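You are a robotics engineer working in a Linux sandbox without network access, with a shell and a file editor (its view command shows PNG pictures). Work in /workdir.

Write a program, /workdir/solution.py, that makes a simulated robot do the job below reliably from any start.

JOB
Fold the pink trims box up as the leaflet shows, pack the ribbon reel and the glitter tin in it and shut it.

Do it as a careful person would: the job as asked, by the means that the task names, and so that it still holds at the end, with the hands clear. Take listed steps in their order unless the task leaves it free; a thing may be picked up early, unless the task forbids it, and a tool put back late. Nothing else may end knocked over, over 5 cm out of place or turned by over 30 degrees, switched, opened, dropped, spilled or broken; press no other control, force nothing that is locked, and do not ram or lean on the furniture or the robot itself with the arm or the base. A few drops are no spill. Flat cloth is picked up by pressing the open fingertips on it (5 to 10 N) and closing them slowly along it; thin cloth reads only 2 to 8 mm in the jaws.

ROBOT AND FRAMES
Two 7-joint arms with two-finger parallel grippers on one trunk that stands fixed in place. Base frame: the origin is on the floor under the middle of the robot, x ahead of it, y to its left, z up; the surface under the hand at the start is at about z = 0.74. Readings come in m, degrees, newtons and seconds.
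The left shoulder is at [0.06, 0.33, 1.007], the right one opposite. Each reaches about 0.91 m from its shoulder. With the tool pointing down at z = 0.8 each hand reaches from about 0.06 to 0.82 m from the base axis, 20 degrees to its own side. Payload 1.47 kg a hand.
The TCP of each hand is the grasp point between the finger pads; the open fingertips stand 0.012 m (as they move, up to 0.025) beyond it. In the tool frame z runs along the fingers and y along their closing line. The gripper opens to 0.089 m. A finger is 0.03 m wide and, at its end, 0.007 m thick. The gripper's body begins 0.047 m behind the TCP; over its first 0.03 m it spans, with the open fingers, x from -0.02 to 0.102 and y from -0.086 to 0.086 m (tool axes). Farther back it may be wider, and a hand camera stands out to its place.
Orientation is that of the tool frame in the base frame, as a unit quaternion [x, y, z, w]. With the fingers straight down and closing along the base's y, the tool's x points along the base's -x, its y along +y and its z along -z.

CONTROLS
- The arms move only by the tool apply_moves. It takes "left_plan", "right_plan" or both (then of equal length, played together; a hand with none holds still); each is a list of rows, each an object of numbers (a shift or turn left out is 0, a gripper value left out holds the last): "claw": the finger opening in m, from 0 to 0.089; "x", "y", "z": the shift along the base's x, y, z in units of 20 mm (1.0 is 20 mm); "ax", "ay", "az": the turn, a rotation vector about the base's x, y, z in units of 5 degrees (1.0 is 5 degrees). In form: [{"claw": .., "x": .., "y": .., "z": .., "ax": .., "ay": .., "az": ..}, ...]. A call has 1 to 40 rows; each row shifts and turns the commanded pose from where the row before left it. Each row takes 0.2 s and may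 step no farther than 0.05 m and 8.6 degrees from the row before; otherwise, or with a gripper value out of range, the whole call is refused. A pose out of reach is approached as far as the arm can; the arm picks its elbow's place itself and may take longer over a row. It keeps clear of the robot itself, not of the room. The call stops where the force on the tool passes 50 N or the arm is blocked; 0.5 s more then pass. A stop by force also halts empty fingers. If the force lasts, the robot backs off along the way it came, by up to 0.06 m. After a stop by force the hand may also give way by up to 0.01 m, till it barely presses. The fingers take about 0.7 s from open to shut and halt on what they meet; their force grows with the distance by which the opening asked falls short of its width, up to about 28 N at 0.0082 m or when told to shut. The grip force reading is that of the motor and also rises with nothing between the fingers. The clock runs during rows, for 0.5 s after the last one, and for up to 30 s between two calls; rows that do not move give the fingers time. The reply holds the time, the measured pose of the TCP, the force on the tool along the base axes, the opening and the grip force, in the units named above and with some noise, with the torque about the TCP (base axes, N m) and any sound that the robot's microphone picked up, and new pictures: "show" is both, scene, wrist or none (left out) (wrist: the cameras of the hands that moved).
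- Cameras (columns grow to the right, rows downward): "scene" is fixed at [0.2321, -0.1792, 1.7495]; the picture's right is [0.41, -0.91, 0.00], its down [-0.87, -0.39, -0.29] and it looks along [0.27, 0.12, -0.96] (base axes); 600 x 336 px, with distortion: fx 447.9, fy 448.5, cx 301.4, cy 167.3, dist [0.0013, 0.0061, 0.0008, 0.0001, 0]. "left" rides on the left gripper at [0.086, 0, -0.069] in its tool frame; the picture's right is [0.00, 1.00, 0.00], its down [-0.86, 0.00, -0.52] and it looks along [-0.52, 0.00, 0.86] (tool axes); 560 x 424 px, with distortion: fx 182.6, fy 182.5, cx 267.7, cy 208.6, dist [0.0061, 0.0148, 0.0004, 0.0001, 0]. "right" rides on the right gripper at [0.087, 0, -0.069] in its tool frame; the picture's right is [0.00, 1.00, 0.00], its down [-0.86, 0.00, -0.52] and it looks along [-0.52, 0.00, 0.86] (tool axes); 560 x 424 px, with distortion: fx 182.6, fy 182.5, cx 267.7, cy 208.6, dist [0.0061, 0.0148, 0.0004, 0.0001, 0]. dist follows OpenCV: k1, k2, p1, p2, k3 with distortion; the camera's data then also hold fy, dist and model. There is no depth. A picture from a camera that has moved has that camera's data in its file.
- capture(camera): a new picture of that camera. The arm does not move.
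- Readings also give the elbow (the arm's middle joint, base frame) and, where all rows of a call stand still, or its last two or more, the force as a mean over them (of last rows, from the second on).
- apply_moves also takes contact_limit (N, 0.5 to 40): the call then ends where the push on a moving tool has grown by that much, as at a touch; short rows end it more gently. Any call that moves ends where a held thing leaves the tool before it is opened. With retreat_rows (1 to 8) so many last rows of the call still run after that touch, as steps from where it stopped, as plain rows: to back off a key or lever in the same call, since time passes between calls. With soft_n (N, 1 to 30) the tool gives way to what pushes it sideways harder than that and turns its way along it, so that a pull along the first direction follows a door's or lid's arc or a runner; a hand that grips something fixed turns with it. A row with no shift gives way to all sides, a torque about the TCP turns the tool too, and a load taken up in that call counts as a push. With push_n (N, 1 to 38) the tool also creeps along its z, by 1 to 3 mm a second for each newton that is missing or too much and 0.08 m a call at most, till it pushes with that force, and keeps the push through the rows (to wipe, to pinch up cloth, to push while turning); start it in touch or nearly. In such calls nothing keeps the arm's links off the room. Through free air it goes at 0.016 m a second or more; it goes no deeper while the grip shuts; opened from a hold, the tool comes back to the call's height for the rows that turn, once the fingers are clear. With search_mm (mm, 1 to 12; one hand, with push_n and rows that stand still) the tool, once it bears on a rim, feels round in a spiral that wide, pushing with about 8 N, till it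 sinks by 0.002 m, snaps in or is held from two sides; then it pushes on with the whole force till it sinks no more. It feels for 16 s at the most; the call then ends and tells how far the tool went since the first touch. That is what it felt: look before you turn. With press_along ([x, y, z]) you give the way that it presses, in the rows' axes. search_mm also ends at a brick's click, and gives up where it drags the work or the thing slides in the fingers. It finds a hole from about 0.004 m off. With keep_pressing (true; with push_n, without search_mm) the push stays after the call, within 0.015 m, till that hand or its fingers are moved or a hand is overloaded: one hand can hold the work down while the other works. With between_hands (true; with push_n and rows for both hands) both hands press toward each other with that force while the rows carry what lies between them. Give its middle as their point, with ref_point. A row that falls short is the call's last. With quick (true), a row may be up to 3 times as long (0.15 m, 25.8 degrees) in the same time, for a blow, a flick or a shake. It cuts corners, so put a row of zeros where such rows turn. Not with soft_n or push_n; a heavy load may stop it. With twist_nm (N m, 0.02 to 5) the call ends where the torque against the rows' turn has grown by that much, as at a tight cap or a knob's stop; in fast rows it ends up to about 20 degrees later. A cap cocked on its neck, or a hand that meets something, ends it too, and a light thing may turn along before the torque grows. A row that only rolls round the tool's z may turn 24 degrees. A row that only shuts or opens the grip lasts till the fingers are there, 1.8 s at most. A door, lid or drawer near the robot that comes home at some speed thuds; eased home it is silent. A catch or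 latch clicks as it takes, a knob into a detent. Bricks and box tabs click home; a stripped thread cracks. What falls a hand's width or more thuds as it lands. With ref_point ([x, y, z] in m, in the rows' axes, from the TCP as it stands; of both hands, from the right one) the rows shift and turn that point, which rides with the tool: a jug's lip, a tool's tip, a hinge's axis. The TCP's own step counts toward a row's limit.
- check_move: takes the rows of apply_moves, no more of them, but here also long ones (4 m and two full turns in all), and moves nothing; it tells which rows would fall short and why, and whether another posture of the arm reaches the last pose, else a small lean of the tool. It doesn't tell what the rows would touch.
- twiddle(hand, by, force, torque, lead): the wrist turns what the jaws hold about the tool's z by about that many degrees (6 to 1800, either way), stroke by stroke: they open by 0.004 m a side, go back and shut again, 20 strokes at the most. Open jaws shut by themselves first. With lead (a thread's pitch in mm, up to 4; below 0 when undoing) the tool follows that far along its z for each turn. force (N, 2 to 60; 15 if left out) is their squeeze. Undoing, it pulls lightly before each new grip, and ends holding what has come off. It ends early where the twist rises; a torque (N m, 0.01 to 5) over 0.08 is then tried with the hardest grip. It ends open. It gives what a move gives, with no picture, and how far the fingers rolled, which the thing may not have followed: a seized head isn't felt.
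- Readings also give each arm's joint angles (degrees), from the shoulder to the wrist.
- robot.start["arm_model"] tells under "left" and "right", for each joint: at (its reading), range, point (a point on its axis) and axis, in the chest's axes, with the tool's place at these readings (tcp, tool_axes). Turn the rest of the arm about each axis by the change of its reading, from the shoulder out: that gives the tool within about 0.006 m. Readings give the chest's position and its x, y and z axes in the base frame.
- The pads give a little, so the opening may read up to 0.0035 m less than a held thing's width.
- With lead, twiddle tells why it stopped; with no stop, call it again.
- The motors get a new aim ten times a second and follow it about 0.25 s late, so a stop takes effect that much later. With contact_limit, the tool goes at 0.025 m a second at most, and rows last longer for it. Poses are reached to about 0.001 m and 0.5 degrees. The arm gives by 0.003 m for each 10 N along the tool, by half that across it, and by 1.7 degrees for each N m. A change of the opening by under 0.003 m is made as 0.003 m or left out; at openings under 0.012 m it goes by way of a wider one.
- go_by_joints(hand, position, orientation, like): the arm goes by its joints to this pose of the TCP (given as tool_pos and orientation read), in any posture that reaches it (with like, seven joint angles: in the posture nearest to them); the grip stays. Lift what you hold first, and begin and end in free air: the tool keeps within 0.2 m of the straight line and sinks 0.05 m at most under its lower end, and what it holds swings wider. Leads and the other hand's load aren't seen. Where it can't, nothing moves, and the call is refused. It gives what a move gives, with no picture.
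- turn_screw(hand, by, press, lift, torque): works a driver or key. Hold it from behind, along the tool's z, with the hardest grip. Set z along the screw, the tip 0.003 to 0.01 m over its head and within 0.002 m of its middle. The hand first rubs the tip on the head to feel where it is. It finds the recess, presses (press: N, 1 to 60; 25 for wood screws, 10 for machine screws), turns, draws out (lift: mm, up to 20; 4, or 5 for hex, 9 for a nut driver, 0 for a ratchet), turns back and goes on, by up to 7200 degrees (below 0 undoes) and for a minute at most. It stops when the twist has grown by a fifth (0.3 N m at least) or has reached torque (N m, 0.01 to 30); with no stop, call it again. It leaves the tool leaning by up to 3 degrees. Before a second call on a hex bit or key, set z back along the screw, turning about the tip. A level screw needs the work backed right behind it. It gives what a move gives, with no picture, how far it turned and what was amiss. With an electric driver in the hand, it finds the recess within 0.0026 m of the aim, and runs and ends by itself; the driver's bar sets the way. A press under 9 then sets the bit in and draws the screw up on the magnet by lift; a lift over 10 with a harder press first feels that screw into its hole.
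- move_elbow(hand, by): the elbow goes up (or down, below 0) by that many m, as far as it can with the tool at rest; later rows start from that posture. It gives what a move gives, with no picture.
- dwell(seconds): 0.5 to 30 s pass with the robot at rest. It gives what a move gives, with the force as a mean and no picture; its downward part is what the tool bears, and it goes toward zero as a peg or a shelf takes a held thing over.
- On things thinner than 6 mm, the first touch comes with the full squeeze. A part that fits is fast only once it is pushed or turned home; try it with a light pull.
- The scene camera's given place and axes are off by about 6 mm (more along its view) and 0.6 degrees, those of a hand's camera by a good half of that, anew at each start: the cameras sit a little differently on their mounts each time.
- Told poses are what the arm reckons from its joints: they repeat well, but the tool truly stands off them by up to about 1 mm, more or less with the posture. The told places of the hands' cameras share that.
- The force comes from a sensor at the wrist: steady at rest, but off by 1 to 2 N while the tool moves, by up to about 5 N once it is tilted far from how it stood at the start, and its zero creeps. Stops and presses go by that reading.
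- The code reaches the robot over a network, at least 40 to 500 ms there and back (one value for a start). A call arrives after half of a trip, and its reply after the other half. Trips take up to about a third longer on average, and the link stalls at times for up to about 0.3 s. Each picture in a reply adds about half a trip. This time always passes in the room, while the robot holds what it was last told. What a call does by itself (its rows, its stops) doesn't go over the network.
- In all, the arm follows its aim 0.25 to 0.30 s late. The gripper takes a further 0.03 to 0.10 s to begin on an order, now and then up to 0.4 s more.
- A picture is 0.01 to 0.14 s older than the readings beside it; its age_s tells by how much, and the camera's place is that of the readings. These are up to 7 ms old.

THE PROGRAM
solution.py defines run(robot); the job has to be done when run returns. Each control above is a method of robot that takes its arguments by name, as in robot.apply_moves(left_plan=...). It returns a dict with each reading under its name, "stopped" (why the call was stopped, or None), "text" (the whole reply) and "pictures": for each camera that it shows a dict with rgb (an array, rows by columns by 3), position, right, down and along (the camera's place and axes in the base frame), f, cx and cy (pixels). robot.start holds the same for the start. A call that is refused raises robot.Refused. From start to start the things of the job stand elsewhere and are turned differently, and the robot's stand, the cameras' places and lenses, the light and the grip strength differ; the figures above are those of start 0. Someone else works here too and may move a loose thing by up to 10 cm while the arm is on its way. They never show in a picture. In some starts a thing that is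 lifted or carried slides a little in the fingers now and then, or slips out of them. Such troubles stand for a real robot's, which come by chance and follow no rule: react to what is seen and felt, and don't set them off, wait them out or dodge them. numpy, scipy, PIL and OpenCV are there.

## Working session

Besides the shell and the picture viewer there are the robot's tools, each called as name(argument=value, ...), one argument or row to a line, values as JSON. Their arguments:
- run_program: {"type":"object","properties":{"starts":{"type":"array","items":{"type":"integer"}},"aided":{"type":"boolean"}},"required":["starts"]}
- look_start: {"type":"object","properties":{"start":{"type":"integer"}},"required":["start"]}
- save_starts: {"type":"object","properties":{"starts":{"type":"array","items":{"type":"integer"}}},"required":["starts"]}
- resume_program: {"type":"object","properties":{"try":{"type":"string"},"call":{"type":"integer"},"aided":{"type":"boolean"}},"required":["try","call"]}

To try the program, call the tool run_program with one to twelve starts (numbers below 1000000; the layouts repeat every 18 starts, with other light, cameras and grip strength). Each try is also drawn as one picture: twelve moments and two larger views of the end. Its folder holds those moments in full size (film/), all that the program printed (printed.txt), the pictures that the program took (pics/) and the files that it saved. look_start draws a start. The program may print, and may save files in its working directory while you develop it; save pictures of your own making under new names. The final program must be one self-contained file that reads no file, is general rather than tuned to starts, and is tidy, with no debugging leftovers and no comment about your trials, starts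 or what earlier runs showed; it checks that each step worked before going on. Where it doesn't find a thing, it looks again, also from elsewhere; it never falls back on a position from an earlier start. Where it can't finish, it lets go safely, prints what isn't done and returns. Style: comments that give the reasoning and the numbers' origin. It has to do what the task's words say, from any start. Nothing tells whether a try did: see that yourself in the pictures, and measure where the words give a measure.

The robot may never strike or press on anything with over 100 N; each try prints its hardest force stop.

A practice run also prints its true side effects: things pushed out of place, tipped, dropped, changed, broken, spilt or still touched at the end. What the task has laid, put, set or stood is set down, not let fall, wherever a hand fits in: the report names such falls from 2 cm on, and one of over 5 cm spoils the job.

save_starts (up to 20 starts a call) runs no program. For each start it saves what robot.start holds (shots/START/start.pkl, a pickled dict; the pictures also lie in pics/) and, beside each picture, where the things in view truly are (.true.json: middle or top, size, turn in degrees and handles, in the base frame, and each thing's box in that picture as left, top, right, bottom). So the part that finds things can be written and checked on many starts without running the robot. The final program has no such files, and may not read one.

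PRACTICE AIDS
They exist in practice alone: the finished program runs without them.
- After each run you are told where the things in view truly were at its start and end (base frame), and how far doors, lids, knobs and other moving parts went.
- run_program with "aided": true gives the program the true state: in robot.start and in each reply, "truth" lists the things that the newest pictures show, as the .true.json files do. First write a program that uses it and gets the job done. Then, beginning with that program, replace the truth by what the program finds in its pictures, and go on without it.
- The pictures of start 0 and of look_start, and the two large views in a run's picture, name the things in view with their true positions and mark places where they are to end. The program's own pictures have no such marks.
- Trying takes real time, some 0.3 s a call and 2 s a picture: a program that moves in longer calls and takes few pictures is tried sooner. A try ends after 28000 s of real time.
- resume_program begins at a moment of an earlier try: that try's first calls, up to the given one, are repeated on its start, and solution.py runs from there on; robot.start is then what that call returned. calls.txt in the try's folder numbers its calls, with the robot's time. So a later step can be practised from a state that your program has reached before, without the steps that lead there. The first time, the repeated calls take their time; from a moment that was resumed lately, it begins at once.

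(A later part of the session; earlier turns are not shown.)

View /workdir/m.png

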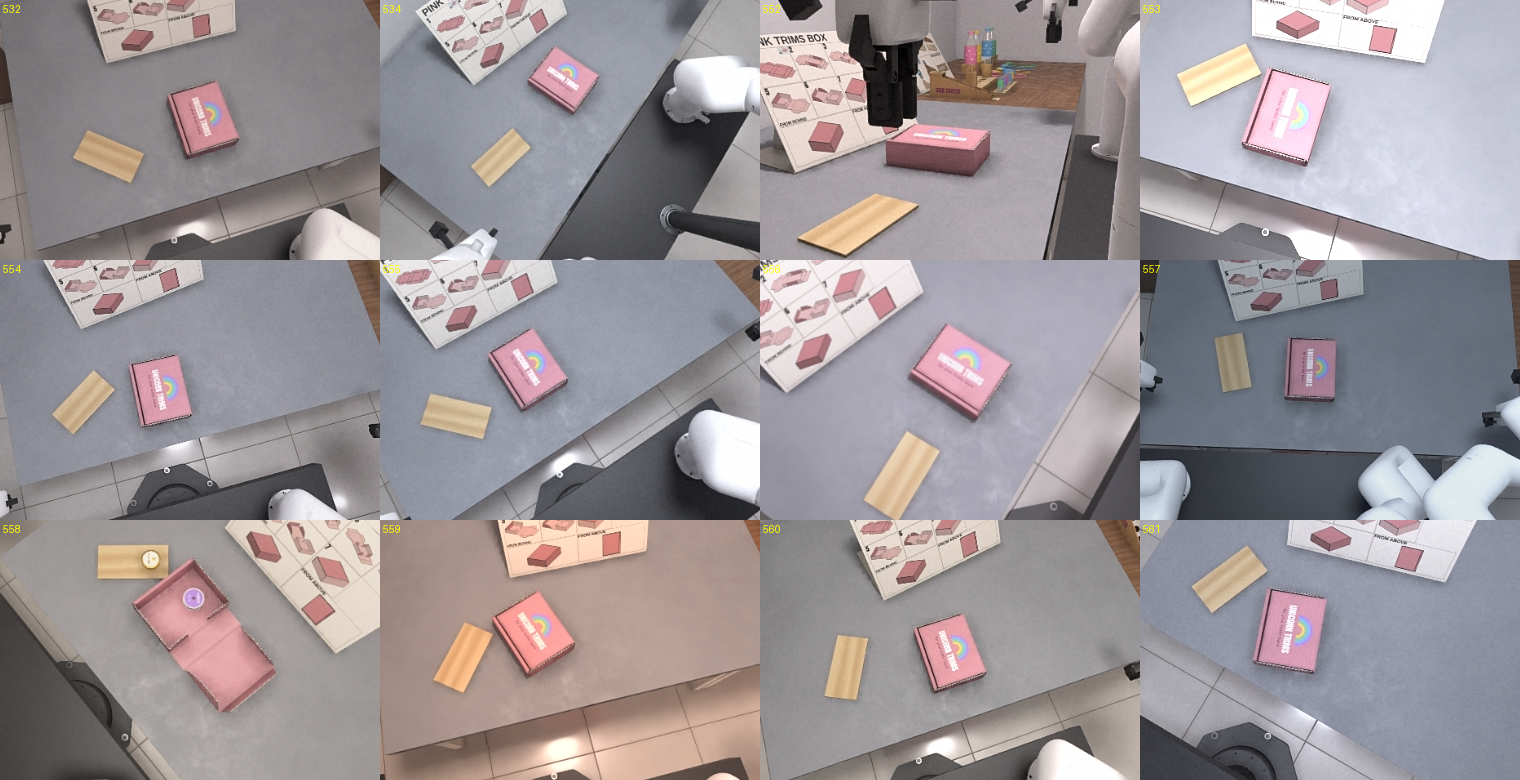

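View /workdir/m2.png

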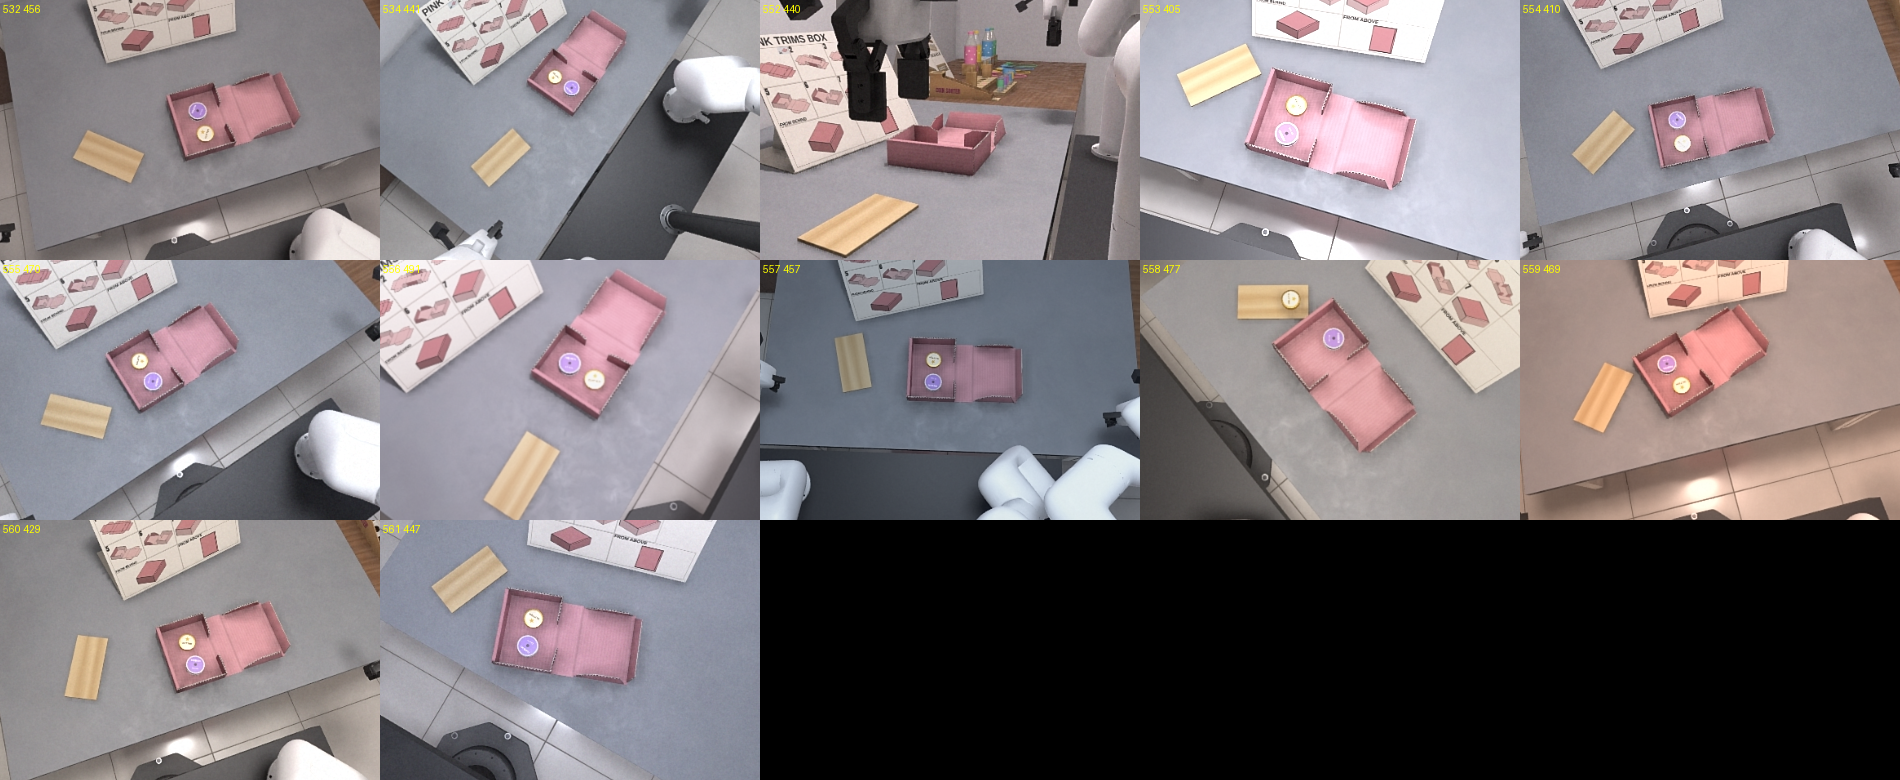

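```bash
cd /workdir; cat src/g_job.py; cat tmp/o534.py; cat tmp/off.py
```

```text
from f_bench import *

# ---------------------------------------------------------------------------------------
# The leaflet's steps. A crease springs back by about half of the most that it was bent; by
# 42% if it is kept there for 5 s, and by 40% after 20 s. So panels are bent too far and kept so.

WALL_MIDDLE = -68 * V  # of the rolled front wall
CREASED = {"front wall": 50, "wall top": 56, "inner wall": 38}
SHUT = {"back wall": 88, "lid": 90, "lid flap": 90, "left lid wing": 90, "right lid wing": 90,
        "left back ear": 90, "right back ear": 90}


def lever(edge, points):
    """A handicap for holding where the push on an edge would turn the box about the hold."""
    return 0.1 * np.abs(np.cross(points - edge.hinge, edge.out)[:, 2])


def edge_options(hinges, out, length, peak, extra=lambda edge: [], alone=0):
    """The ways of lifting an edge at one of several places."""
    along = np.cross(Z, out)
    edges = [Edge(np.array(hinge), out, length, a * along, c * along)
             for hinge, a, c in product(hinges, (1, -1), (1, -1))]
    return [Option([edge.beside(-5, 0), *edge.under(5, 0)[:2], raised(edge.carrying(45), 70),
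                    *map(edge.carrying, np.linspace(30, peak, 3)), *extra(edge)], edge, 0, alone)
            for edge in edges]


class Job(Bench):
    def expect(self, name, hoped):
        self.outcomes = [{name: angle} for angle in (hoped, *range(0, hoped - 10, 10))]

    def lift(self, hand, edge, now, peak, load, overhang=0):
        """Get a finger under an edge that stands at the angle `now`, and carry it up to `peak`.
        Raised card may lean out over the edge by `overhang`."""
        first = np.degrees(np.arcsin(15 / edge.length))
        if now > first:
            start = edge.carrying(now)
            start = start._replace(p=start.p + 20 * edge.out)
            self.go(hand, [self.hover(start), start, *edge.arc(now, peak)])
            return
        self.go(hand, [edge.beside(-8 - overhang, 55)])
        if self.go(hand, [edge.beside(-8 - overhang, 8), edge.beside(-8, 8)], contact_limit=6):
            raise Miss("the finger met something on its way down")
        # The arm's reckoning is good to 1 mm, a third of the card, so the table is felt for.
        free = self.rig.force(hand)
        for z in (0.3, -0.4, -1.1, -1.8):
            self.go(hand, [edge.beside(-6, z)])
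            touch = (self.rig.force(hand) - free)[2]
            if touch > 0.8:
                z += (touch - 0.5) / 3.3  # the arm gives 1 mm for 3.3 N along the tool
                break
        else:
            z = -0.5  # this edge lies beyond the table's
        depth = usual = 1.5 + load / 1.6  # and 1 mm for 1.6 N across it
        for _ in range(5):
            self.go(hand, [edge.beside(depth, z)])
            push = (self.rig.force(hand) - free) @ self.box.R @ edge.out
            if push > load - 1.2:
                break
            depth += (load - push) / 1.6
        else:
            raise Miss("the finger found no edge to lift")
        # An edge that is felt much farther in than it was seen tells where the box really is.
        error = max(0, depth - usual - 2)
        SAY('felt %.1f' % (depth - usual))  #DEV
        self.box = Place(*self.box.to_room(-error * edge.out)[:2], self.box.yaw)
        self.go(hand, edge.under(depth - error, z) + edge.arc(first, peak))

    def ease_off(self, hand, edge, peak, last):
        """Let a panel back slowly, for a sudden release undoes some of the crease."""
        self.go(hand, [edge.carrying(angle, 2) for angle in np.arange(peak - 12, last - 12, -12)])

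    def fold_side(self, side):
        name, out = named(side) + " side", side * U
        holds = self.presses([(-side * u, v, CARD) for u in (0, 30) for v in (-40, 0, 40)], [{name: 90}, {name: 130}])
        hinges = [SIDE_HINGE * out + v * V for v in (-25, 25)]
        hand, edge = self.set_up(edge_options(hinges, out, SIDE_EDGE - SIDE_HINGE, 130), holds, lever)
        self.expect(name, 77)
        self.lift(hand, edge, self.angle(name), 130, 5.5)  # beyond 135 degrees the ears jam
        self.rig.wait(12)
        self.ease_off(hand, edge, 130, 60)

    def fold_a_side(self):
        """The first side is the one nearer to the robot, unless that keeps failing."""
        self.fold_side(np.sign(cos(self.box.yaw)) * (1 if self.attempt % 3 == 2 else -1))

    def fold_ear(self, side, end):
        """Front ears must stay short of 90 degrees, to leave room for the inner wall. Back ears
        must reach it, or they stand out over the back wall and wedge it down."""
        name = f"{named(side)} {'back' if end > 0 else 'front'} ear"
        peak = 164 if end > 0 else 142
        holds = self.pinches([side], [(-end * v, 28) for v in (15, 30)], -end * V, (20, 32, 44))
        leans = [(U, 0), *((heading(angle), 20) for angle in range(0, 360, 45))]
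        works = [Option([ear_way(side, end, R, angle) for angle in (-25, 60, peak)], R, 0.4 * tilt)
                 for (toward, tilt), camera in product(leans, range(0, 360, 45))
                 for R in [lean(toward, tilt) @ upright(heading(camera))]]
        hand, R = self.set_up(works, holds)
        self.expect(name, round(0.57 * peak))
        self.go(hand, [ear_way(side, end, R, angle) for angle in np.linspace(-25, peak, 11)])
        self.rig.wait(4)
        self.go(hand, [ear_way(side, end, R, angle) for angle in np.linspace(peak - 15, 60, 6)])

    def braces(self):
        """Holds that stand a side upright, so that the front wall stops against it."""
        return self.pinches((1, -1), [(0, 26), (18, 26)], V, (20, 32, 44), [{"front wall": 90}])

    def raise_front_wall(self):
        hinges = [u * U - WALL_HINGE * V for u in (-15, 15)]
        hand, edge = self.set_up(edge_options(hinges, -V, FRONT_EDGE - WALL_HINGE, 90), self.braces(), lever)
        self.expect("front wall", 40)
        self.lift(hand, edge, self.angle("front wall"), 90, 4)
        self.ease_off(hand, edge, 90, 30)

    def roll_inner_wall(self):
        """Over the last 20 degrees the tabs scrape along the base, which takes 20 N. That would
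        push the box out of the other hand's hold, so the jaws squeeze the two walls together."""
        opening = roof_ways if wall_bend(self.angles) > 70 else creasing_ways
        # The path keeps 3 mm to the front: too far back, the finger slips off the inner wall's edge.
        works = [Option(ways[::3], (ways, camera, slant), 0.3 * abs(slant[1]) + 0.05 * abs(slant[0]))
                 for camera, slant in product((U, -U), product((-35, 0, 35), (-12, 0, 12)))
                 for ways in [aside(opening(camera, self.angles) + closing_ways(camera), *slant, v=-3)]]
        hand, (ways, camera, slant) = self.set_up(works, self.braces())
        self.outcomes = [ROLLED, *({"front wall": wall, "wall top": top, "inner wall": inner} for wall in (35, 50, 65)
                                   for top, inner in ((0, 0), (25, 8), (54, 15), (54, 38), (12, 60)))]
        if Dev.offset is not None:  #DEV
            self.box = Place(*tplace(Dev.new).to_room(Dev.offset)[:2], tplace(Dev.new).yaw); SAY('OFFSET', Dev.offset)  #DEV
        if Dev.slow:  #DEV
            for way in ways:  #DEV
                self.go(hand, [way], show="wrist")  #DEV
            ways = ways[-1:]  #DEV
        self.go(hand, ways[:-4], show="wrist")
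        if self.go(hand, ways[-4:], contact_limit=20, show="wrist"):
            raise Miss("the fingers landed on the wall")
        self.squeeze_home(hand, camera, slant)

    def squeeze_home(self, hand, camera, slant=(0, 0)):
        """Squeeze the walls together, afresh if friction stalls them. Then go up and press on
        the wall's top; the tabs click home at about 8 N."""
        for tries_left in (3, 2, 1, 0):
            self.go(hand, aside([astride(camera, 27), astride(camera, 0, 4)], *slant))
            self.rig.shift(hand, 0, 0, rows=6, show="wrist")
            width = self.rig.pose(hand).width
            if width < 3 * CARD + 4:
                break
            if width > 30 or not tries_left:  # that wide, the inner wall butts against the pad
                self.rig.shift(hand, 0, 70)
                raise Miss("the inner wall did not come home")
            self.go(hand, aside([astride(camera, 35, 4)], *slant))
        *over, down = aside([tips_at(WALL_MIDDLE + z * Z, upright(camera), width, 3)
                             for z, width in ((8, 30), (80, 30), (80, 0), (64, 0), (42, 0))], *slant)
        self.go(hand, over)
        self.go(hand, [down], contact_limit=14, show="wrist")
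        if self.rig.clicks >= 2:  # from above, a wall that stands like a steep roof looks much the same
            self.outcomes = [ROLLED]

    def seat_tabs(self):
        """Only for tabs that did not click when the wall was rolled over."""
        def over(camera):
            return tips_at(WALL_MIDDLE + 10 * Z, upright(camera), 44)

        hand, camera = self.set_up([Option([over(camera)], camera) for camera in (U, -U)])
        self.outcomes = [ROLLED, CREASED]
        if self.go(hand, [over(camera)], contact_limit=5):
            raise Miss("the fingers met the wall on their way down")
        self.squeeze_home(hand, camera)

    def fold_on_lid(self, name, hinges, length, points, peak, extra=lambda edge: []):
        """Lift a panel of the lid, which is pressed down meanwhile or it would come up too."""
        holds = self.presses(points, [{name: angle} for angle in (90, 130, 170)])
        hand, edge = self.set_up(edge_options(hinges, PANELS[name].out, length, peak, extra), holds, lever, 25)
        self.expect(name, 77)
        self.lift(hand, edge, self.angle(name), peak, 6.5)
        return hand, edge

    def fold_wing(self, side):
        """A wing that leans out at all would land on top of the side, so it is bent right over."""
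        name = named(side) + " lid wing"
        hand, edge = self.fold_on_lid(
            name, [side * WING_HINGE * U + 208 * V], WING_EDGE - WING_HINGE,
            [(-side * u, v, CARD) for u in (15, 40) for v in (160, 190, 220)], 120,
            lambda edge: [edge.changing_over()[1], edge.pressing(174, 5)])
        self.expect(name, 95)
        self.ease_off(hand, edge, 120, 50)
        self.go(hand, edge.changing_over())
        self.go(hand, [*(edge.pressing(angle, 15) for angle in (60, 85, 110, 135)), edge.pressing(148),
                       edge.pressing(161, 5), edge.pressing(174, 5), raised(edge.pressing(174, 5), -3)])
        self.rig.wait(2.5)
        self.go(hand, [edge.pressing(angle) for angle in (150, 130, 110, 95, 80, 65)])

    def fold_flap(self):
        """The flap is left leaning out: only its friction on the front wall keeps the lid shut."""
        hand, edge = self.fold_on_lid("lid flap", [FLAP_HINGE * V], FLAP_EDGE - FLAP_HINGE,
                                      [(u, v, CARD) for u in (-25, 0, 25) for v in (150, 175)], 130)
        self.rig.wait(10)
        self.ease_off(hand, edge, 130, 60)

    # -- packing

    def in_box(self, points):
        return (np.abs(self.box.from_room(points)[:, :2]) < [SIDE_HINGE - 15, WALL_HINGE - 15]).all(1)

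    def contents(self):
        """Where the last survey shows things inside the box: those that were set down there, and
        those that were not and so have fallen in. One that stands on its edge scores only half."""
        if not self.views:  #DEV
            self.survey()  #DEV
        spots = find_discs(self.views[-1], self.box, self.angles, CARD, self.in_box, 0.35)
        FOUND_DISCS('packed', spots, self.views[-1:])  #DEV
        spots = self.box.from_room(np.reshape(spots, (-1, 3)))
        set_down = gaps(spots[:, None], 0, self.stowed) < 20
        return spots[set_down], spots[~set_down]

    def floor_at(self, spot):
        """The height of what a thing lies on at a spot."""
        if (np.abs(self.board.from_room(spot)[:2]) < np.add(BOARD_HALF, 20)).all():
            return BOARD_TOP
        return CARD if chart_at(self.box.from_room(spot)) else 0

    def outside(self, views):
        """Where the things lie that are still to be packed, the next one first, and their number."""
        spots = find_discs(views[-1], self.box, self.angles, BOARD_TOP, lambda points: ~self.in_box(points))
        FOUND_DISCS('loose', spots, views[-1:])  #DEV
        return spots, len(spots)

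    def pack(self, name):
        """A thing that has fallen into the box is taken up again and set down properly, unless
        the fingers keep failing to get round it there."""
        packed, fallen = self.contents()
        if len(fallen) and self.attempt > 3:
            self.stowed.append(fallen[0])
        elif len(fallen):
            self.stow(name, self.box.to_room(fallen[0]), np.vstack([packed, fallen[1:]]), DISC_WIDTH + 16)
        else:
            spot, *rest = self.seek(name, self.outside, 1, [self.look_at(self.board, [U, -U], 260)])
            self.note_board(self.board, 0)
            rest = [self.box.from_room(each + self.floor_at(each) * Z) for each in rest]
            self.stow(name, spot, [*packed, *rest], DISC_WIDTH + 26)

    def stow(self, name, spot, others, wide):
        """Take a thing from a spot in the room and set it down in the box. The fingers keep clear
        of the `others`, be they in the box or right beside the thing."""
        def gripping(point, R, width):
            """The fingertips come to 3 mm above the thing's foot as they close on it."""
            return tips_at(point + 3 * Z, R, DISC_WIDTH)._replace(width=width)

        floor = self.floor_at(spot)
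        source = self.box.from_room(spot + floor * Z)
        # The far half is filled first, so that nothing is carried over what lies in the box already.
        goals = np.array([(np.copysign(1, source[0]) * u, 2, CARD) for u in (-36, 36, -56, 56)])
        goal = goals[np.minimum(gaps(goals[:, None], 0, others), DISC_WIDTH + 12).argmax()]
        tight, loose = DISC_WIDTH - 11, DISC_WIDTH + 14
        top = np.vstack([ring(radius, DISC_HEIGHT) for radius in (10, DISC_WIDTH / 2 + 5)])  # with 5 mm to spare
        solid = np.vstack([self.raised_card([]), *(top + each for each in others)])
        options = []
        for R in map(upright, map(heading, range(0, 360, 30))):
            take, put = gripping(source, R, wide), gripping(goal, R, loose)
            gap = gaps(hand_balls(*zip(take[:3], put[:3])), HAND_RADII, solid).min()
            # In the box there is most room for fingers that close from front to back.
            options.append(Option([take, self.hover(put), put], R, 8 * abs(R[1, 0]) + max(0, 10 - 3 * gap)))
        work = self.plan(options, movable=False).work
        self.planner.withdraw(self.top())
        self.planner.enter(self.box, work)
        hand, R = work.hand, work.option.detail
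        view = self.rig.view(hand)
        spots = find_discs(view, self.box, self.angles, floor,
                           lambda points: np.linalg.norm(points - spot, axis=1) < 20)
        FOUND_DISCS('close', spots, [view])  #DEV
        if spots:
            source = self.box.from_room(spots[0] + floor * Z)
        elif self.attempt % 2 == 0:  # seen there a second time, it is only hidden from here
            raise Miss(f"the {name} is not where it was")

        self.go(hand, [raised(gripping(source, R, wide), WALL_HEIGHT)])
        if self.go(hand, [gripping(source, R, wide)], contact_limit=5):
            raise Miss("the fingers met something on their way down")
        self.rig.shift(hand, 0, tight)
        if abs(self.rig.pose(hand).width - DISC_WIDTH) > 6:
            self.rig.shift(hand, 0, wide)
            raise Miss(f"the fingers did not close on the {name}")
        # The thing may slide in the grip, by 15 mm before it would be out. Until the box has been
        # seen under it, the place for it is where it came from.
        self.carrying = hand, self.box.carry(raised(gripping(source, R, tight), 16))
        self.go(hand, [raised(gripping(point, R, tight), 16 + WALL_HEIGHT - point[2]) for point in (source, goal)],
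                holding=True)
        self.glance(hand)
        self.carrying = hand, self.box.carry(raised(gripping(goal, R, tight), 16))
        self.put_down()
        self.stowed.append(goal)

    # -- shutting

    def lid_slope(self):
        return self.angle("back wall") + self.angle("lid")

    def expect_lid(self):
        self.outcomes = [SHUT, *({**SHUT, "back wall": wall, "lid": lid} for wall, lid in ((85, 84), (82, 80))),
                         *({"back wall": wall, "lid": lid, "lid flap": flap} for flap in (77, 40)
                           for wall, lid in product(range(0, 80, 12), (0, 18, 36, 54)))]

    def tuck_lid(self):
        """Swing the lid over and tuck its flap in behind the front wall."""
        wall, lid = self.angle("back wall"), self.angle("lid")
        holds = self.pinches((1, -1), [(-18, 32)], -V, (44, 49), [{"back wall": 90, "lid": a} for a in (0, 25, 40)])
        works = edge_options([WALL_HINGE * V], V, FLAP_HINGE + CARD / 2 - WALL_HINGE, 90, lambda edge: [
            swing_way(edge.camera, 90, 40), tuck_way(edge.camera, 46, 60), tuck_way(edge.camera, 46),
            tuck_way(edge.camera, 73), *(lid_way(edge.camera, angle, 112, 25) for angle in (80, 93))], alone=3)
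        hand, edge = self.set_up(works, holds)
        camera, holder = edge.camera, other(hand)
        if Dev.offset is not None:  #DEV
            self.box = Place(*tplace(Dev.new).to_room(Dev.offset)[:2], tplace(Dev.new).yaw); SAY('OFFSET', Dev.offset)  #DEV
        self.expect_lid()
        if wall > 25:
            ways = [swing_way(camera, angle, lid) for angle in np.linspace(wall, 90, 5)]
            start = ways[0]._replace(p=ways[0].p + 35 * V)
            self.go(hand, [self.hover(start), start, *ways])
        else:
            self.lift(hand, edge, wall + 0.7 * lid, 90, 4, overhang=6 + 45 * cos(self.angle("lid flap")))
        self.go(hand, [swing_way(camera, 90, angle) for angle in (15, 30, 38, 46) if angle > lid - 5], show="wrist")
        views, lifted = [self.rig.view(name) for name in ("scene", hand)], {"back wall": 90, "lid": 46}
        if likeliest(views, self.box, self.angles, [lifted, {"back wall": 10, "lid": 10}]) != lifted:
            raise Miss("the lid did not come up")
        if Dev.offset2 is not None:  #DEV
            self.box = Place(*tplace(Dev.new).to_room(Dev.offset2)[:2], tplace(Dev.new).yaw); SAY('OFFSET', Dev.offset2)  #DEV
        SAY('lid up', LAST['scores'] - LAST['scores'][0])  #DEV
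        self.go(hand, [lid_way(camera, 46, radius, tilt) for radius, tilt in ((107, 0), (101, -14))], show="wrist")
        self.go(hand, [tuck_way(camera, 46, flap) for flap in (50, 65, 80, 95, 112, 130)], show="wrist")

        # From here on the holding hand would be in the lid's way.
        self.rig.shift(holder, 0, 24)
        self.pinching = None
        self.rig.shift(holder, -70 * self.rig.pose(holder).R[:, 2])
        self.rig.strive(holder, self.box.R @ [0, -120, 40])
        self.planner.withdraw(100, keep=hand)

        flap = 138 + 5 * min(self.attempt, 2)  # no more than needed, for it costs the flap's spring
        self.go(hand, [tuck_way(camera, angle, flap - 4) for angle in (52, 58)], show="wrist")
        if self.go(hand, [tuck_way(camera, angle, flap) for angle in (64, 69, 73, 77)], contact_limit=7, show="wrist"):
            raise Miss("the flap or a wing landed on a wall")
        # Above 70 degrees the freed flap would spring onto the wall's top. So the rear pad keeps
        # the lid down while the hand turns upright about it and opens, a little with each row.
        self.go(hand, [lid_way(camera, 79, 101, tilt, width, 1) for tilt, width in (
            (36, 28), (28, 31), (20, 35), (12, 41), (12, 50), (12, 60), (12, 70), (12, 80), (12, OPEN))], show="wrist")
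        return hand, camera

    def shut_lid(self):
        """The box has no catch: only the flap's friction holds the lid against the spring of
        its two creases. That spring fades while they are kept bent, so the lid is held down."""
        # Back ears that stand out would keep the back wall down, so a new attempt folds them afresh.
        if self.attempt % 2 and self.angle("back wall") < 25:
            for side in (1, -1):
                self.fold_ear(side, 1)
                self.survey()
        if self.lid_slope() < 160:
            hand, camera = self.tuck_lid()
        else:
            hand, camera = self.set_up([Option([lid_way(camera, angle, 112, 25) for angle in (66, 92)], camera)
                                        for camera in (U, -U)], movable=False)
            self.expect_lid()
            self.go(hand, [lid_way(camera, angle, 112, 25) for angle in (66, 73)])
        if self.go(hand, [lid_way(camera, angle, 112, 25) for angle in (81, 84, 87)], contact_limit=12, show="wrist"):
            raise Miss("the lid met something on its way down")
        self.go(hand, [lid_way(camera, angle, 112, 25) for angle in (90, 93)], show="wrist")
        self.rig.wait(75)
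        self.go(hand, [lid_way(camera, angle, 112, 25, rows=6) for angle in range(90, 79, -2)], show="wrist")

    def steps(self):
        """The steps in the leaflet's order: what each is, how to see that it is done, how to do it."""
        def up(name, least):
            return lambda: self.angle(name) >= least

        sides = [(side, named(side)) for side in (1, -1)]
        steps = [("find the box", lambda: self.box, self.look_round),
                 ("fold up a side", self.raised_sides, self.fold_a_side)]
        steps += [(f"fold up the {word} side", up(f"{word} side", 60), partial(self.fold_side, side))
                  for side, word in sides]
        steps += [(f"fold in the {word} {which} ear", up(f"{word} {which} ear", 60), partial(self.fold_ear, side, end))
                  for (side, word), (end, which) in product(sides, ((-1, "front"), (1, "back")))]
        steps += [("raise the front wall", up("front wall", 25), self.raise_front_wall),
                  ("roll the inner wall over", lambda: is_rolled(self.angles), self.roll_inner_wall),
                  ("press the tabs into their slots", lambda: self.rig.clicks >= 2, self.seat_tabs)]
        steps += [(f"fold up the {word} lid wing", up(f"{word} lid wing", 85), partial(self.fold_wing, side))
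                  for side, word in sides]
        steps += [("fold up the lid flap", up("lid flap", 60), self.fold_flap)]
        steps += [("pack the ribbon reel", lambda: len(self.contents()[0]) > 0, partial(self.pack, "ribbon reel")),
                  ("pack the glitter tin", lambda: len(self.contents()[0]) > 1, partial(self.pack, "glitter tin"))]
        return steps + [("shut the lid", lambda: self.lid_slope() > 172.5, self.shut_lid)]


def run(robot):
    job = Job(robot)
    job = make(Job, robot)  #DEV
    steps = job.steps()
    steps = steps[Dev.first(steps):]  #DEV
    try:
        while steps:
            job.until(*steps[0])
            steps.pop(0)
        print("The box is folded, packed and shut.")
    except (GiveUp, robot.Refused) as reason:
        print(f"Stopped: {reason}. Not done: {'; '.join(what for what, _, _ in steps)}.")
    try:
        job.let_go()
    except (Miss, robot.Refused) as reason:
        print(f"The hands could not be sent away: {reason}.")
    END(job)  #DEV
from off import *
o=Off('113_start534',534); box=o.calib()
A={**ROLLED,'left back ear':93,'right back ear':93,'left lid wing':95,'right lid wing':95,'lid flap':77}
vs=[o.view('399_scene'),o.view('401_right')]
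box=find_box(vs,A)[0]; box,A,share=fit_box(vs,box,A); print(np.array(box),share)
inb=lambda p:(np.abs(box.from_room(p)[:, :2]) < [SIDE_HINGE - 15, WALL_HINGE - 15]).all(1)
for n in o.names:
    if int(n[:3])>=386 and 'scene' not in n:
        v=o.view(n,76); p,R=o.pose(n); spots=find_discs(v,box,A,BOARD_TOP,lambda p:~inb(p))
        print(n,p.round(),'closing',(box.R.T@R[:,1]*100).round(),[box.from_room(s)[:2].round() for s in spots])
spots=find_discs(o.view('404_right'),box,A,BOARD_TOP,lambda p:~inb(p))
card=card_points(A,12); card=card[card[:,2]>12]
def gripping(point, R, width): return tips_at(point + 3 * Z, R, DISC_WIDTH)._replace(width=width)
source=box.from_room(spots[0]+6*Z); nb=box.from_room(spots[1]+6*Z)
for goal,others in(([-36,2,3],[]),([36,2,3],[np.array([-36,2,3])])):
  for a in range(0,180,30):
    R=upright(heading(a)); take,put=gripping(source,R,76),gripping(np.array(goal),R,64)
    d=lambda c:np.vstack([ring(r,DISC_HEIGHT)+c for r in(8,25)])
    solid=np.vstack([card,*map(d,others)])
    print(goal,a,'take',gaps(hand_balls(*take[:3]),HAND_RADII,d(nb)).round(),'put',gaps(hand_balls(*put[:3]),HAND_RADII,solid).round(),gaps(hand_balls(*gripping(np.array(goal),upright(heading(a+180)),64)[:3]),HAND_RADII,solid).round())
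import sys; sys.path.insert(0,'/workdir/tmp')
from seen import *
class Off:
    def __init__(s,run,start):
        s.dir='/workdir/runs/%s/pics/'%run
        st=pickle.load(open('/workdir/shots/%d/start.pkl'%start,'rb')); s.st=st
        s.arms={h:Arm(st,h) for h in HANDS}; s.cams={}
        s.park={h:s.arms[h].solve(*tips_at(PARKS[h],upright(U),OPEN)[:2],0)[0][0] for h in HANDS}
        s.names=sorted(os.path.basename(f)[:-4] for f in glob.glob(s.dir+'*.png'))[3:]
    def pose(s,n):
        p=json.load(open(s.dir+n+'.json')); A=np.column_stack([p[a] for a in('right','down','along')])
        L=np.column_stack([[0,1,0],unit([-0.86,0,-0.52]),unit([-0.52,0,0.86])]); R=Rotation.from_matrix(A@L.T).as_matrix()
        return np.array(p['position'])*1000-TABLE*Z-R@CAMERA_MOUNT,R
    def view(s,n,width=OPEN):
        p=json.load(open(s.dir+n+'.json')); p['rgb']=cv2.imread(s.dir+n+'.png')[...,::-1].copy(); name=n.split('_')[1]
        if name not in s.cams: s.cams[name]=Camera(name,p)
        balls=[]
        for h in HANDS:
            j,w=s.park[h],OPEN
            if h==name: j,w=s.arms[h].solve(*s.pose(n),0)[0][0],width
            balls.append(np.column_stack([s.arms[h].balls(j,w)[0],ARM_RADII]))
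        v=View(s.cams[name],p,np.vstack(balls)); v.rgb=p['rgb']; return v
    def calib(s):
        views=[s.view(n) for n in s.names[:7]]
        box=find_box(views[1:],{})[0]
        box,_,share=fit_box(views,box,{},list(s.cams.values()),(16,12,9,6,4,3,3)); print('calib',np.array(box),share); return box
```

```bash
cd /workdir; grep -n "def find_discs" -A75 src/b_sight.py; grep -n "def seek" -A45 src/f_bench.py; grep -n "def note_board" -A25 src/f_bench.py; grep -n "def look_at" -A25 src/f_bench.py
```

```text
248:def find_discs(view, box, angles, floor, allowed, least=0.62):
249-    """The middles of up to two discs that lie at the height `floor`, at places that pass the
250-    test `allowed`. The bluer one, which is the reel, comes first."""
251-    top = np.vstack([ring(radius, floor + DISC_HEIGHT, count) for radius, count in ((21, 16), (15, 8), (8, 4))])
252-    around = np.vstack([ring(radius, floor + DISC_HEIGHT / 2) for radius in (33, 39)])
253-    colour, spots = disc_colour(view, box, angles), []
254-
255-    def free(points):
256-        # More than 45 degrees from straight down, the picture shows the room beyond the table.
257-        below = np.linalg.norm(points - view.eye() * [1, 1, 0], axis=1) < view.eye()[2]
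258-        return below & allowed(points) & (gaps(points[:, None], 0, spots) > DISC_WIDTH - 8)
259-
260-    for _ in range(2):
261-        place, score = hunt([view], lambda _: colour, top, around,
262-                            np.arange(180, 860, 8), np.arange(-600, 560, 8), [0], free)
263-        DISCLOG(place, score)  #DEV
264-        if score > least:
265-            spots.append(centred(view, place.to_room([0, 0, 0]), floor + DISC_HEIGHT))
266-    return sorted(spots, key=lambda spot: -view.read(view.blue, view.project(top + spot)).mean())
267-
268-
269-# ---------------------------------------------------------------------------------------
270-# Measuring the box: its model's outline is fitted to the edges between pink and not pink.
271-
272-def rim_points(spacing=7):
273-    """Points along the panels' rims: panel, place on the flat blank, and way along the rim."""
274-    numbers, points, ways = [], [], []
275-    for number, panel in enumerate(PANELS.values()):
276-        corners = np.column_stack([panel.outline, np.zeros(len(panel.outline))])
277-        sense = np.sign(np.cross(corners, np.roll(corners, -1, 0))[:, 2].sum())
278-        for a, b in zip(corners, np.roll(corners, -1, 0)):
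279-            count = int(np.linalg.norm(b - a) / spacing)
280-            for part in (np.arange(count) + 0.5) / max(count, 1):
281-                numbers.append(number)
282-                points.append(a + (b - a) * part)
283-                ways.append(sense * unit(b - a))
284-    return np.array(numbers), np.array(points), np.array(ways)
285-
286-
287-RIM_PANELS, RIM_POINTS, RIM_WAYS = rim_points()
288-
289-
290-def folded(points, panels, place, angles):
291-    """Points of the flat blank, each on the panel with the given index, in the room."""
292-    R, shift = map(np.array, zip(*fold(angles).values()))
293-    return place.to_room(np.einsum("nij,...nj->...ni", R[panels], points) + shift[panels])
294-
295-
296-def outline_edges(view, place, angles, reach):
297-    """The rim points that should lie on the outline, and how far from each, within `reach`
298-    pixels along the normal, the outline really is (NaN where there is none)."""
299-    probes = RIM_POINTS + np.array([0 * RIM_WAYS, CARD * Z + 0 * RIM_WAYS, RIM_WAYS, np.cross(Z, RIM_WAYS)])
300-    probes = folded(probes, RIM_PANELS, place, angles)
301-    lower, upper, ahead, inward = view.project(probes)
302-    normals = (ahead - lower)[:, ::-1] * [1, -1]
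303-    normals /= np.linalg.norm(normals, axis=1, keepdims=True) + 1e-9
304-    normals *= np.where(((inward - lower) * normals).sum(1) > 0, -1, 1)[:, None]
305-    top = ((probes[1] - probes[0]) * (view.eye() - probes[0])).sum(1) > 0  # which face is seen
306-    pixels = np.where(top[:, None], upper, lower)
307-
308-    def across(distances, chosen):
309-        return pixels[chosen, None] + np.array(distances)[:, None] * normals[chosen, None]
310-
311-    chosen = np.flatnonzero(view.read(view.free, across([-reach - 2, 0, reach + 2], slice(None))).all(1))
312-    chosen = chosen[(covered(view, across([-4, -2, 1.25, 4], chosen), place, angles) == [1, 1, 0, 0]).all(1)]
313-    misses = np.zeros(0)
314-    if len(chosen):
315-        distances = np.arange(-reach - 3, reach + 3.1, 0.5)
316-        profiles = cv2.remap(view.pink, across(distances, chosen).astype(np.float32), None, cv2.INTER_LINEAR)
317-        windows = np.lib.stride_tricks.sliding_window_view(profiles, 13, axis=1)
318-        drops = windows[..., :4].mean(-1) - windows[..., -4:].mean(-1)
319-        rows, best = np.arange(len(chosen)), (drops + 0.2 * (windows[..., 4] - windows[..., 8])).argmax(1)
320-        # The area under the profile tells where the step lies, to a fraction of a pixel.
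321-        window, drop = windows[rows, best], drops[rows, best]
322-        share = (window[:, 2:-2].mean(1) - window[:, -4:].mean(1)) / np.maximum(drop, 0.1)
323-        misses = np.where(drop > 0.45, distances[best + 6] + 4.5 * (share - 0.5), np.nan)
85:    def seek(self, what, find, least, views):
86-        """Find a thing in the views, or else in further ones taken from elsewhere."""
87-        place, score = find(views)
88-        for target, side in LOOKOUTS:
89-            if score >= least:
90-                break
91-            SAY('seek', what, np.array(place), '%.2f' % score)  #DEV
92-            views = [*views[-2:], self.look_at(target, [side])]
93-            place, score = find(views)
94-        FOUND(what, place, score, views)  #DEV
95-        if score < least:
96-            raise GiveUp(f"the {what} is nowhere to be seen")
97-        return place
98-
99-    def look_round(self):
100-        """Find everything. The flat blank, seen from several sides, also tells how the cameras
101-        sit on their mounts."""
102-        self.let_go()
103-        views = [self.rig.view("scene")]
104-        box = self.seek("box", lambda views: find_box(views, {}), 0.85, views)
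105-        for hand, angle in product(HANDS, (0, 120, 240)):
106-            views.append(self.look_at(box.to_room(60 * V), [heading(angle)], hands=[hand]))
107-        box = find_box(views[1:], {})[0]
108-        box, _, share = fit_box(views, box, {}, list(self.rig.cameras.values()), (16, 12, 9, 6, 4, 3, 3))
109-        SEEN(self, 'calib', box, {}, share, views)  #DEV
110-        if share < 0.85:
111-            for camera in self.rig.cameras.values():
112-                camera.mount = np.zeros(6)
113-            raise Miss("the pictures of the blank do not agree")
114-        self.room.leaflet = self.seek("leaflet", find_leaflet, 0.55, views)
115-        self.note_board(self.seek("board", find_board, 0.8, views))
116-        self.room.table_front = min(self.board.to_room(rectangle(*BOARD_HALF, 90))[:, 0].min(), box.x - 110)
117-        self.box = box
118-
119-    def note_board(self, board, load=DISC_HEIGHT):
120-        """Hands and box keep clear of the board, and of `load` mm over it."""
121-        self.board = board
122-        self.room.blocks["board"] = board, BOARD_HALF, BOARD_TOP + load
123-
124-    def survey(self):
125-        """With the hands away, see where the box is and what the last attempt did to it."""
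126-        for _ in range(ATTEMPTS):
127-            try:
128-                self.let_go()
129-                sides = [self.box.R @ U, self.box.R @ -U]
130-                views = [self.rig.view("scene"), self.look_at(self.box.to_room(50 * V), sides)]
119:    def note_board(self, board, load=DISC_HEIGHT):
120-        """Hands and box keep clear of the board, and of `load` mm over it."""
121-        self.board = board
122-        self.room.blocks["board"] = board, BOARD_HALF, BOARD_TOP + load
123-
124-    def survey(self):
125-        """With the hands away, see where the box is and what the last attempt did to it."""
126-        for _ in range(ATTEMPTS):
127-            try:
128-                self.let_go()
129-                sides = [self.box.R @ U, self.box.R @ -U]
130-                views = [self.rig.view("scene"), self.look_at(self.box.to_room(50 * V), sides)]
131-                if self.outcomes and "lid" in self.outcomes[0]:  # from above, a raised lid is seen edge on
132-                    views += [self.look_at(self.box, [side], 200, slant=30) for side in sides]
133-                state, box, fitted, share = recognise(views, self.box, self.angles, self.outcomes or [{}])
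134-                SEEN(self, 'survey', box, fitted, share, views)  #DEV
135-                if share > 0.7:
136-                    self.angles.update({name: fitted.get(name, 0) for name in state})
137-                    self.box, self.outcomes, self.views = box, [], views
138-                    board, score = find_board(views[:2])  # someone may have moved it
139-                    if score > 0.85:
140-                        self.note_board(board)
141-                    return
142-                self.box = self.seek("box", lambda views: find_box(views, {**self.angles, **state}), 0.7, views)
143-            except Miss as miss:
144-                print(f"While looking at the box: {miss}.")
66:    def look_at(self, target, sides, height=300, hands=HANDS, slant=0):
67-        """A picture of a spot in the room from above, if possible from one of the given sides
68-        and with the hand leaning by `slant`."""
69-        height = max(height, self.top() + 110)
70-        options = [Option([view_way(np.array([*target[:2], 0]), heading(angle), tilt, height)], angle,
71-                          0.4 * abs(tilt - slant) + 15 * (1 - max(heading(angle) @ side for side in sides)))
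72-                   for angle, tilt in product(range(0, 360, 15), (0, 15, 30))]
73-        for tries_left in (2, 1, 0):
74-            choice = self.planner.choose(Place(0, 0, 0), options, hands=hands).work
75-            self.planner.withdraw(self.top())
76-            try:
77-                self.planner.enter(Place(0, 0, 0), choice)
78-                return self.rig.view(choice.hand)
79-            except Miss:
80-                if not (choice and tries_left):
81-                    raise
82-                # The robot's own guard may refuse a pose close to its body; so look from elsewhere.
83-                options = [option for option in options if abs(wrap(option.detail - choice.option.detail)) > 40]
84-
85-    def seek(self, what, find, least, views):
86-        """Find a thing in the views, or else in further ones taken from elsewhere."""
87-        place, score = find(views)
88-        for target, side in LOOKOUTS:
89-            if score >= least:
90-                break
91-            SAY('seek', what, np.array(place), '%.2f' % score)  #DEV
```

```bash
cd /workdir; python - <<'E'
import cv2,glob,numpy as np,os
d='runs/116_start558/pics/'
ns=sorted(os.path.basename(f)[:-4] for f in glob.glob(d+'*.png'))
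ns=[n for n in ns if 400<=int(n[:3])<=470]
print(ns)
ims=[]
for n in ns:
    im=cv2.resize(cv2.imread(d+n+'.png'),(420,318)); cv2.putText(im,n,(3,14),0,0.5,(0,255,255),1); ims.append(im)
while len(ims)%5: ims.append(np.zeros_like(ims[0]))
cv2.imwrite('m.png',np.vstack([np.hstack(ims[i:i+5]) for i in range(0,len(ims),5)]))
E
ls shots | tr '\n' ' ' | tail -c 300
```

```text
['404_left', '410_scene', '413_left', '416_left', '420_right', '422_scene', '424_left', '427_left', '430_left', '433_left', '437_left', '444_scene', '447_left', '450_left', '453_left', '456_left', '459_right', '461_scene', '463_left', '466_left', '469_left']
0 1 10 11 12 13 14 15 16 17 2 3 4 5 532 534 6 7 8 9 
```

save_starts(
  starts=[558,557,552],
)

```text
shots/558: start.pkl, pics/000_scene.true.json, pics/000_right.true.json, pics/000_left.true.json
shots/557: start.pkl, pics/000_scene.true.json, pics/000_right.true.json, pics/000_left.true.json
shots/552: start.pkl, pics/000_scene.true.json, pics/000_right.true.json, pics/000_left.true.json
```

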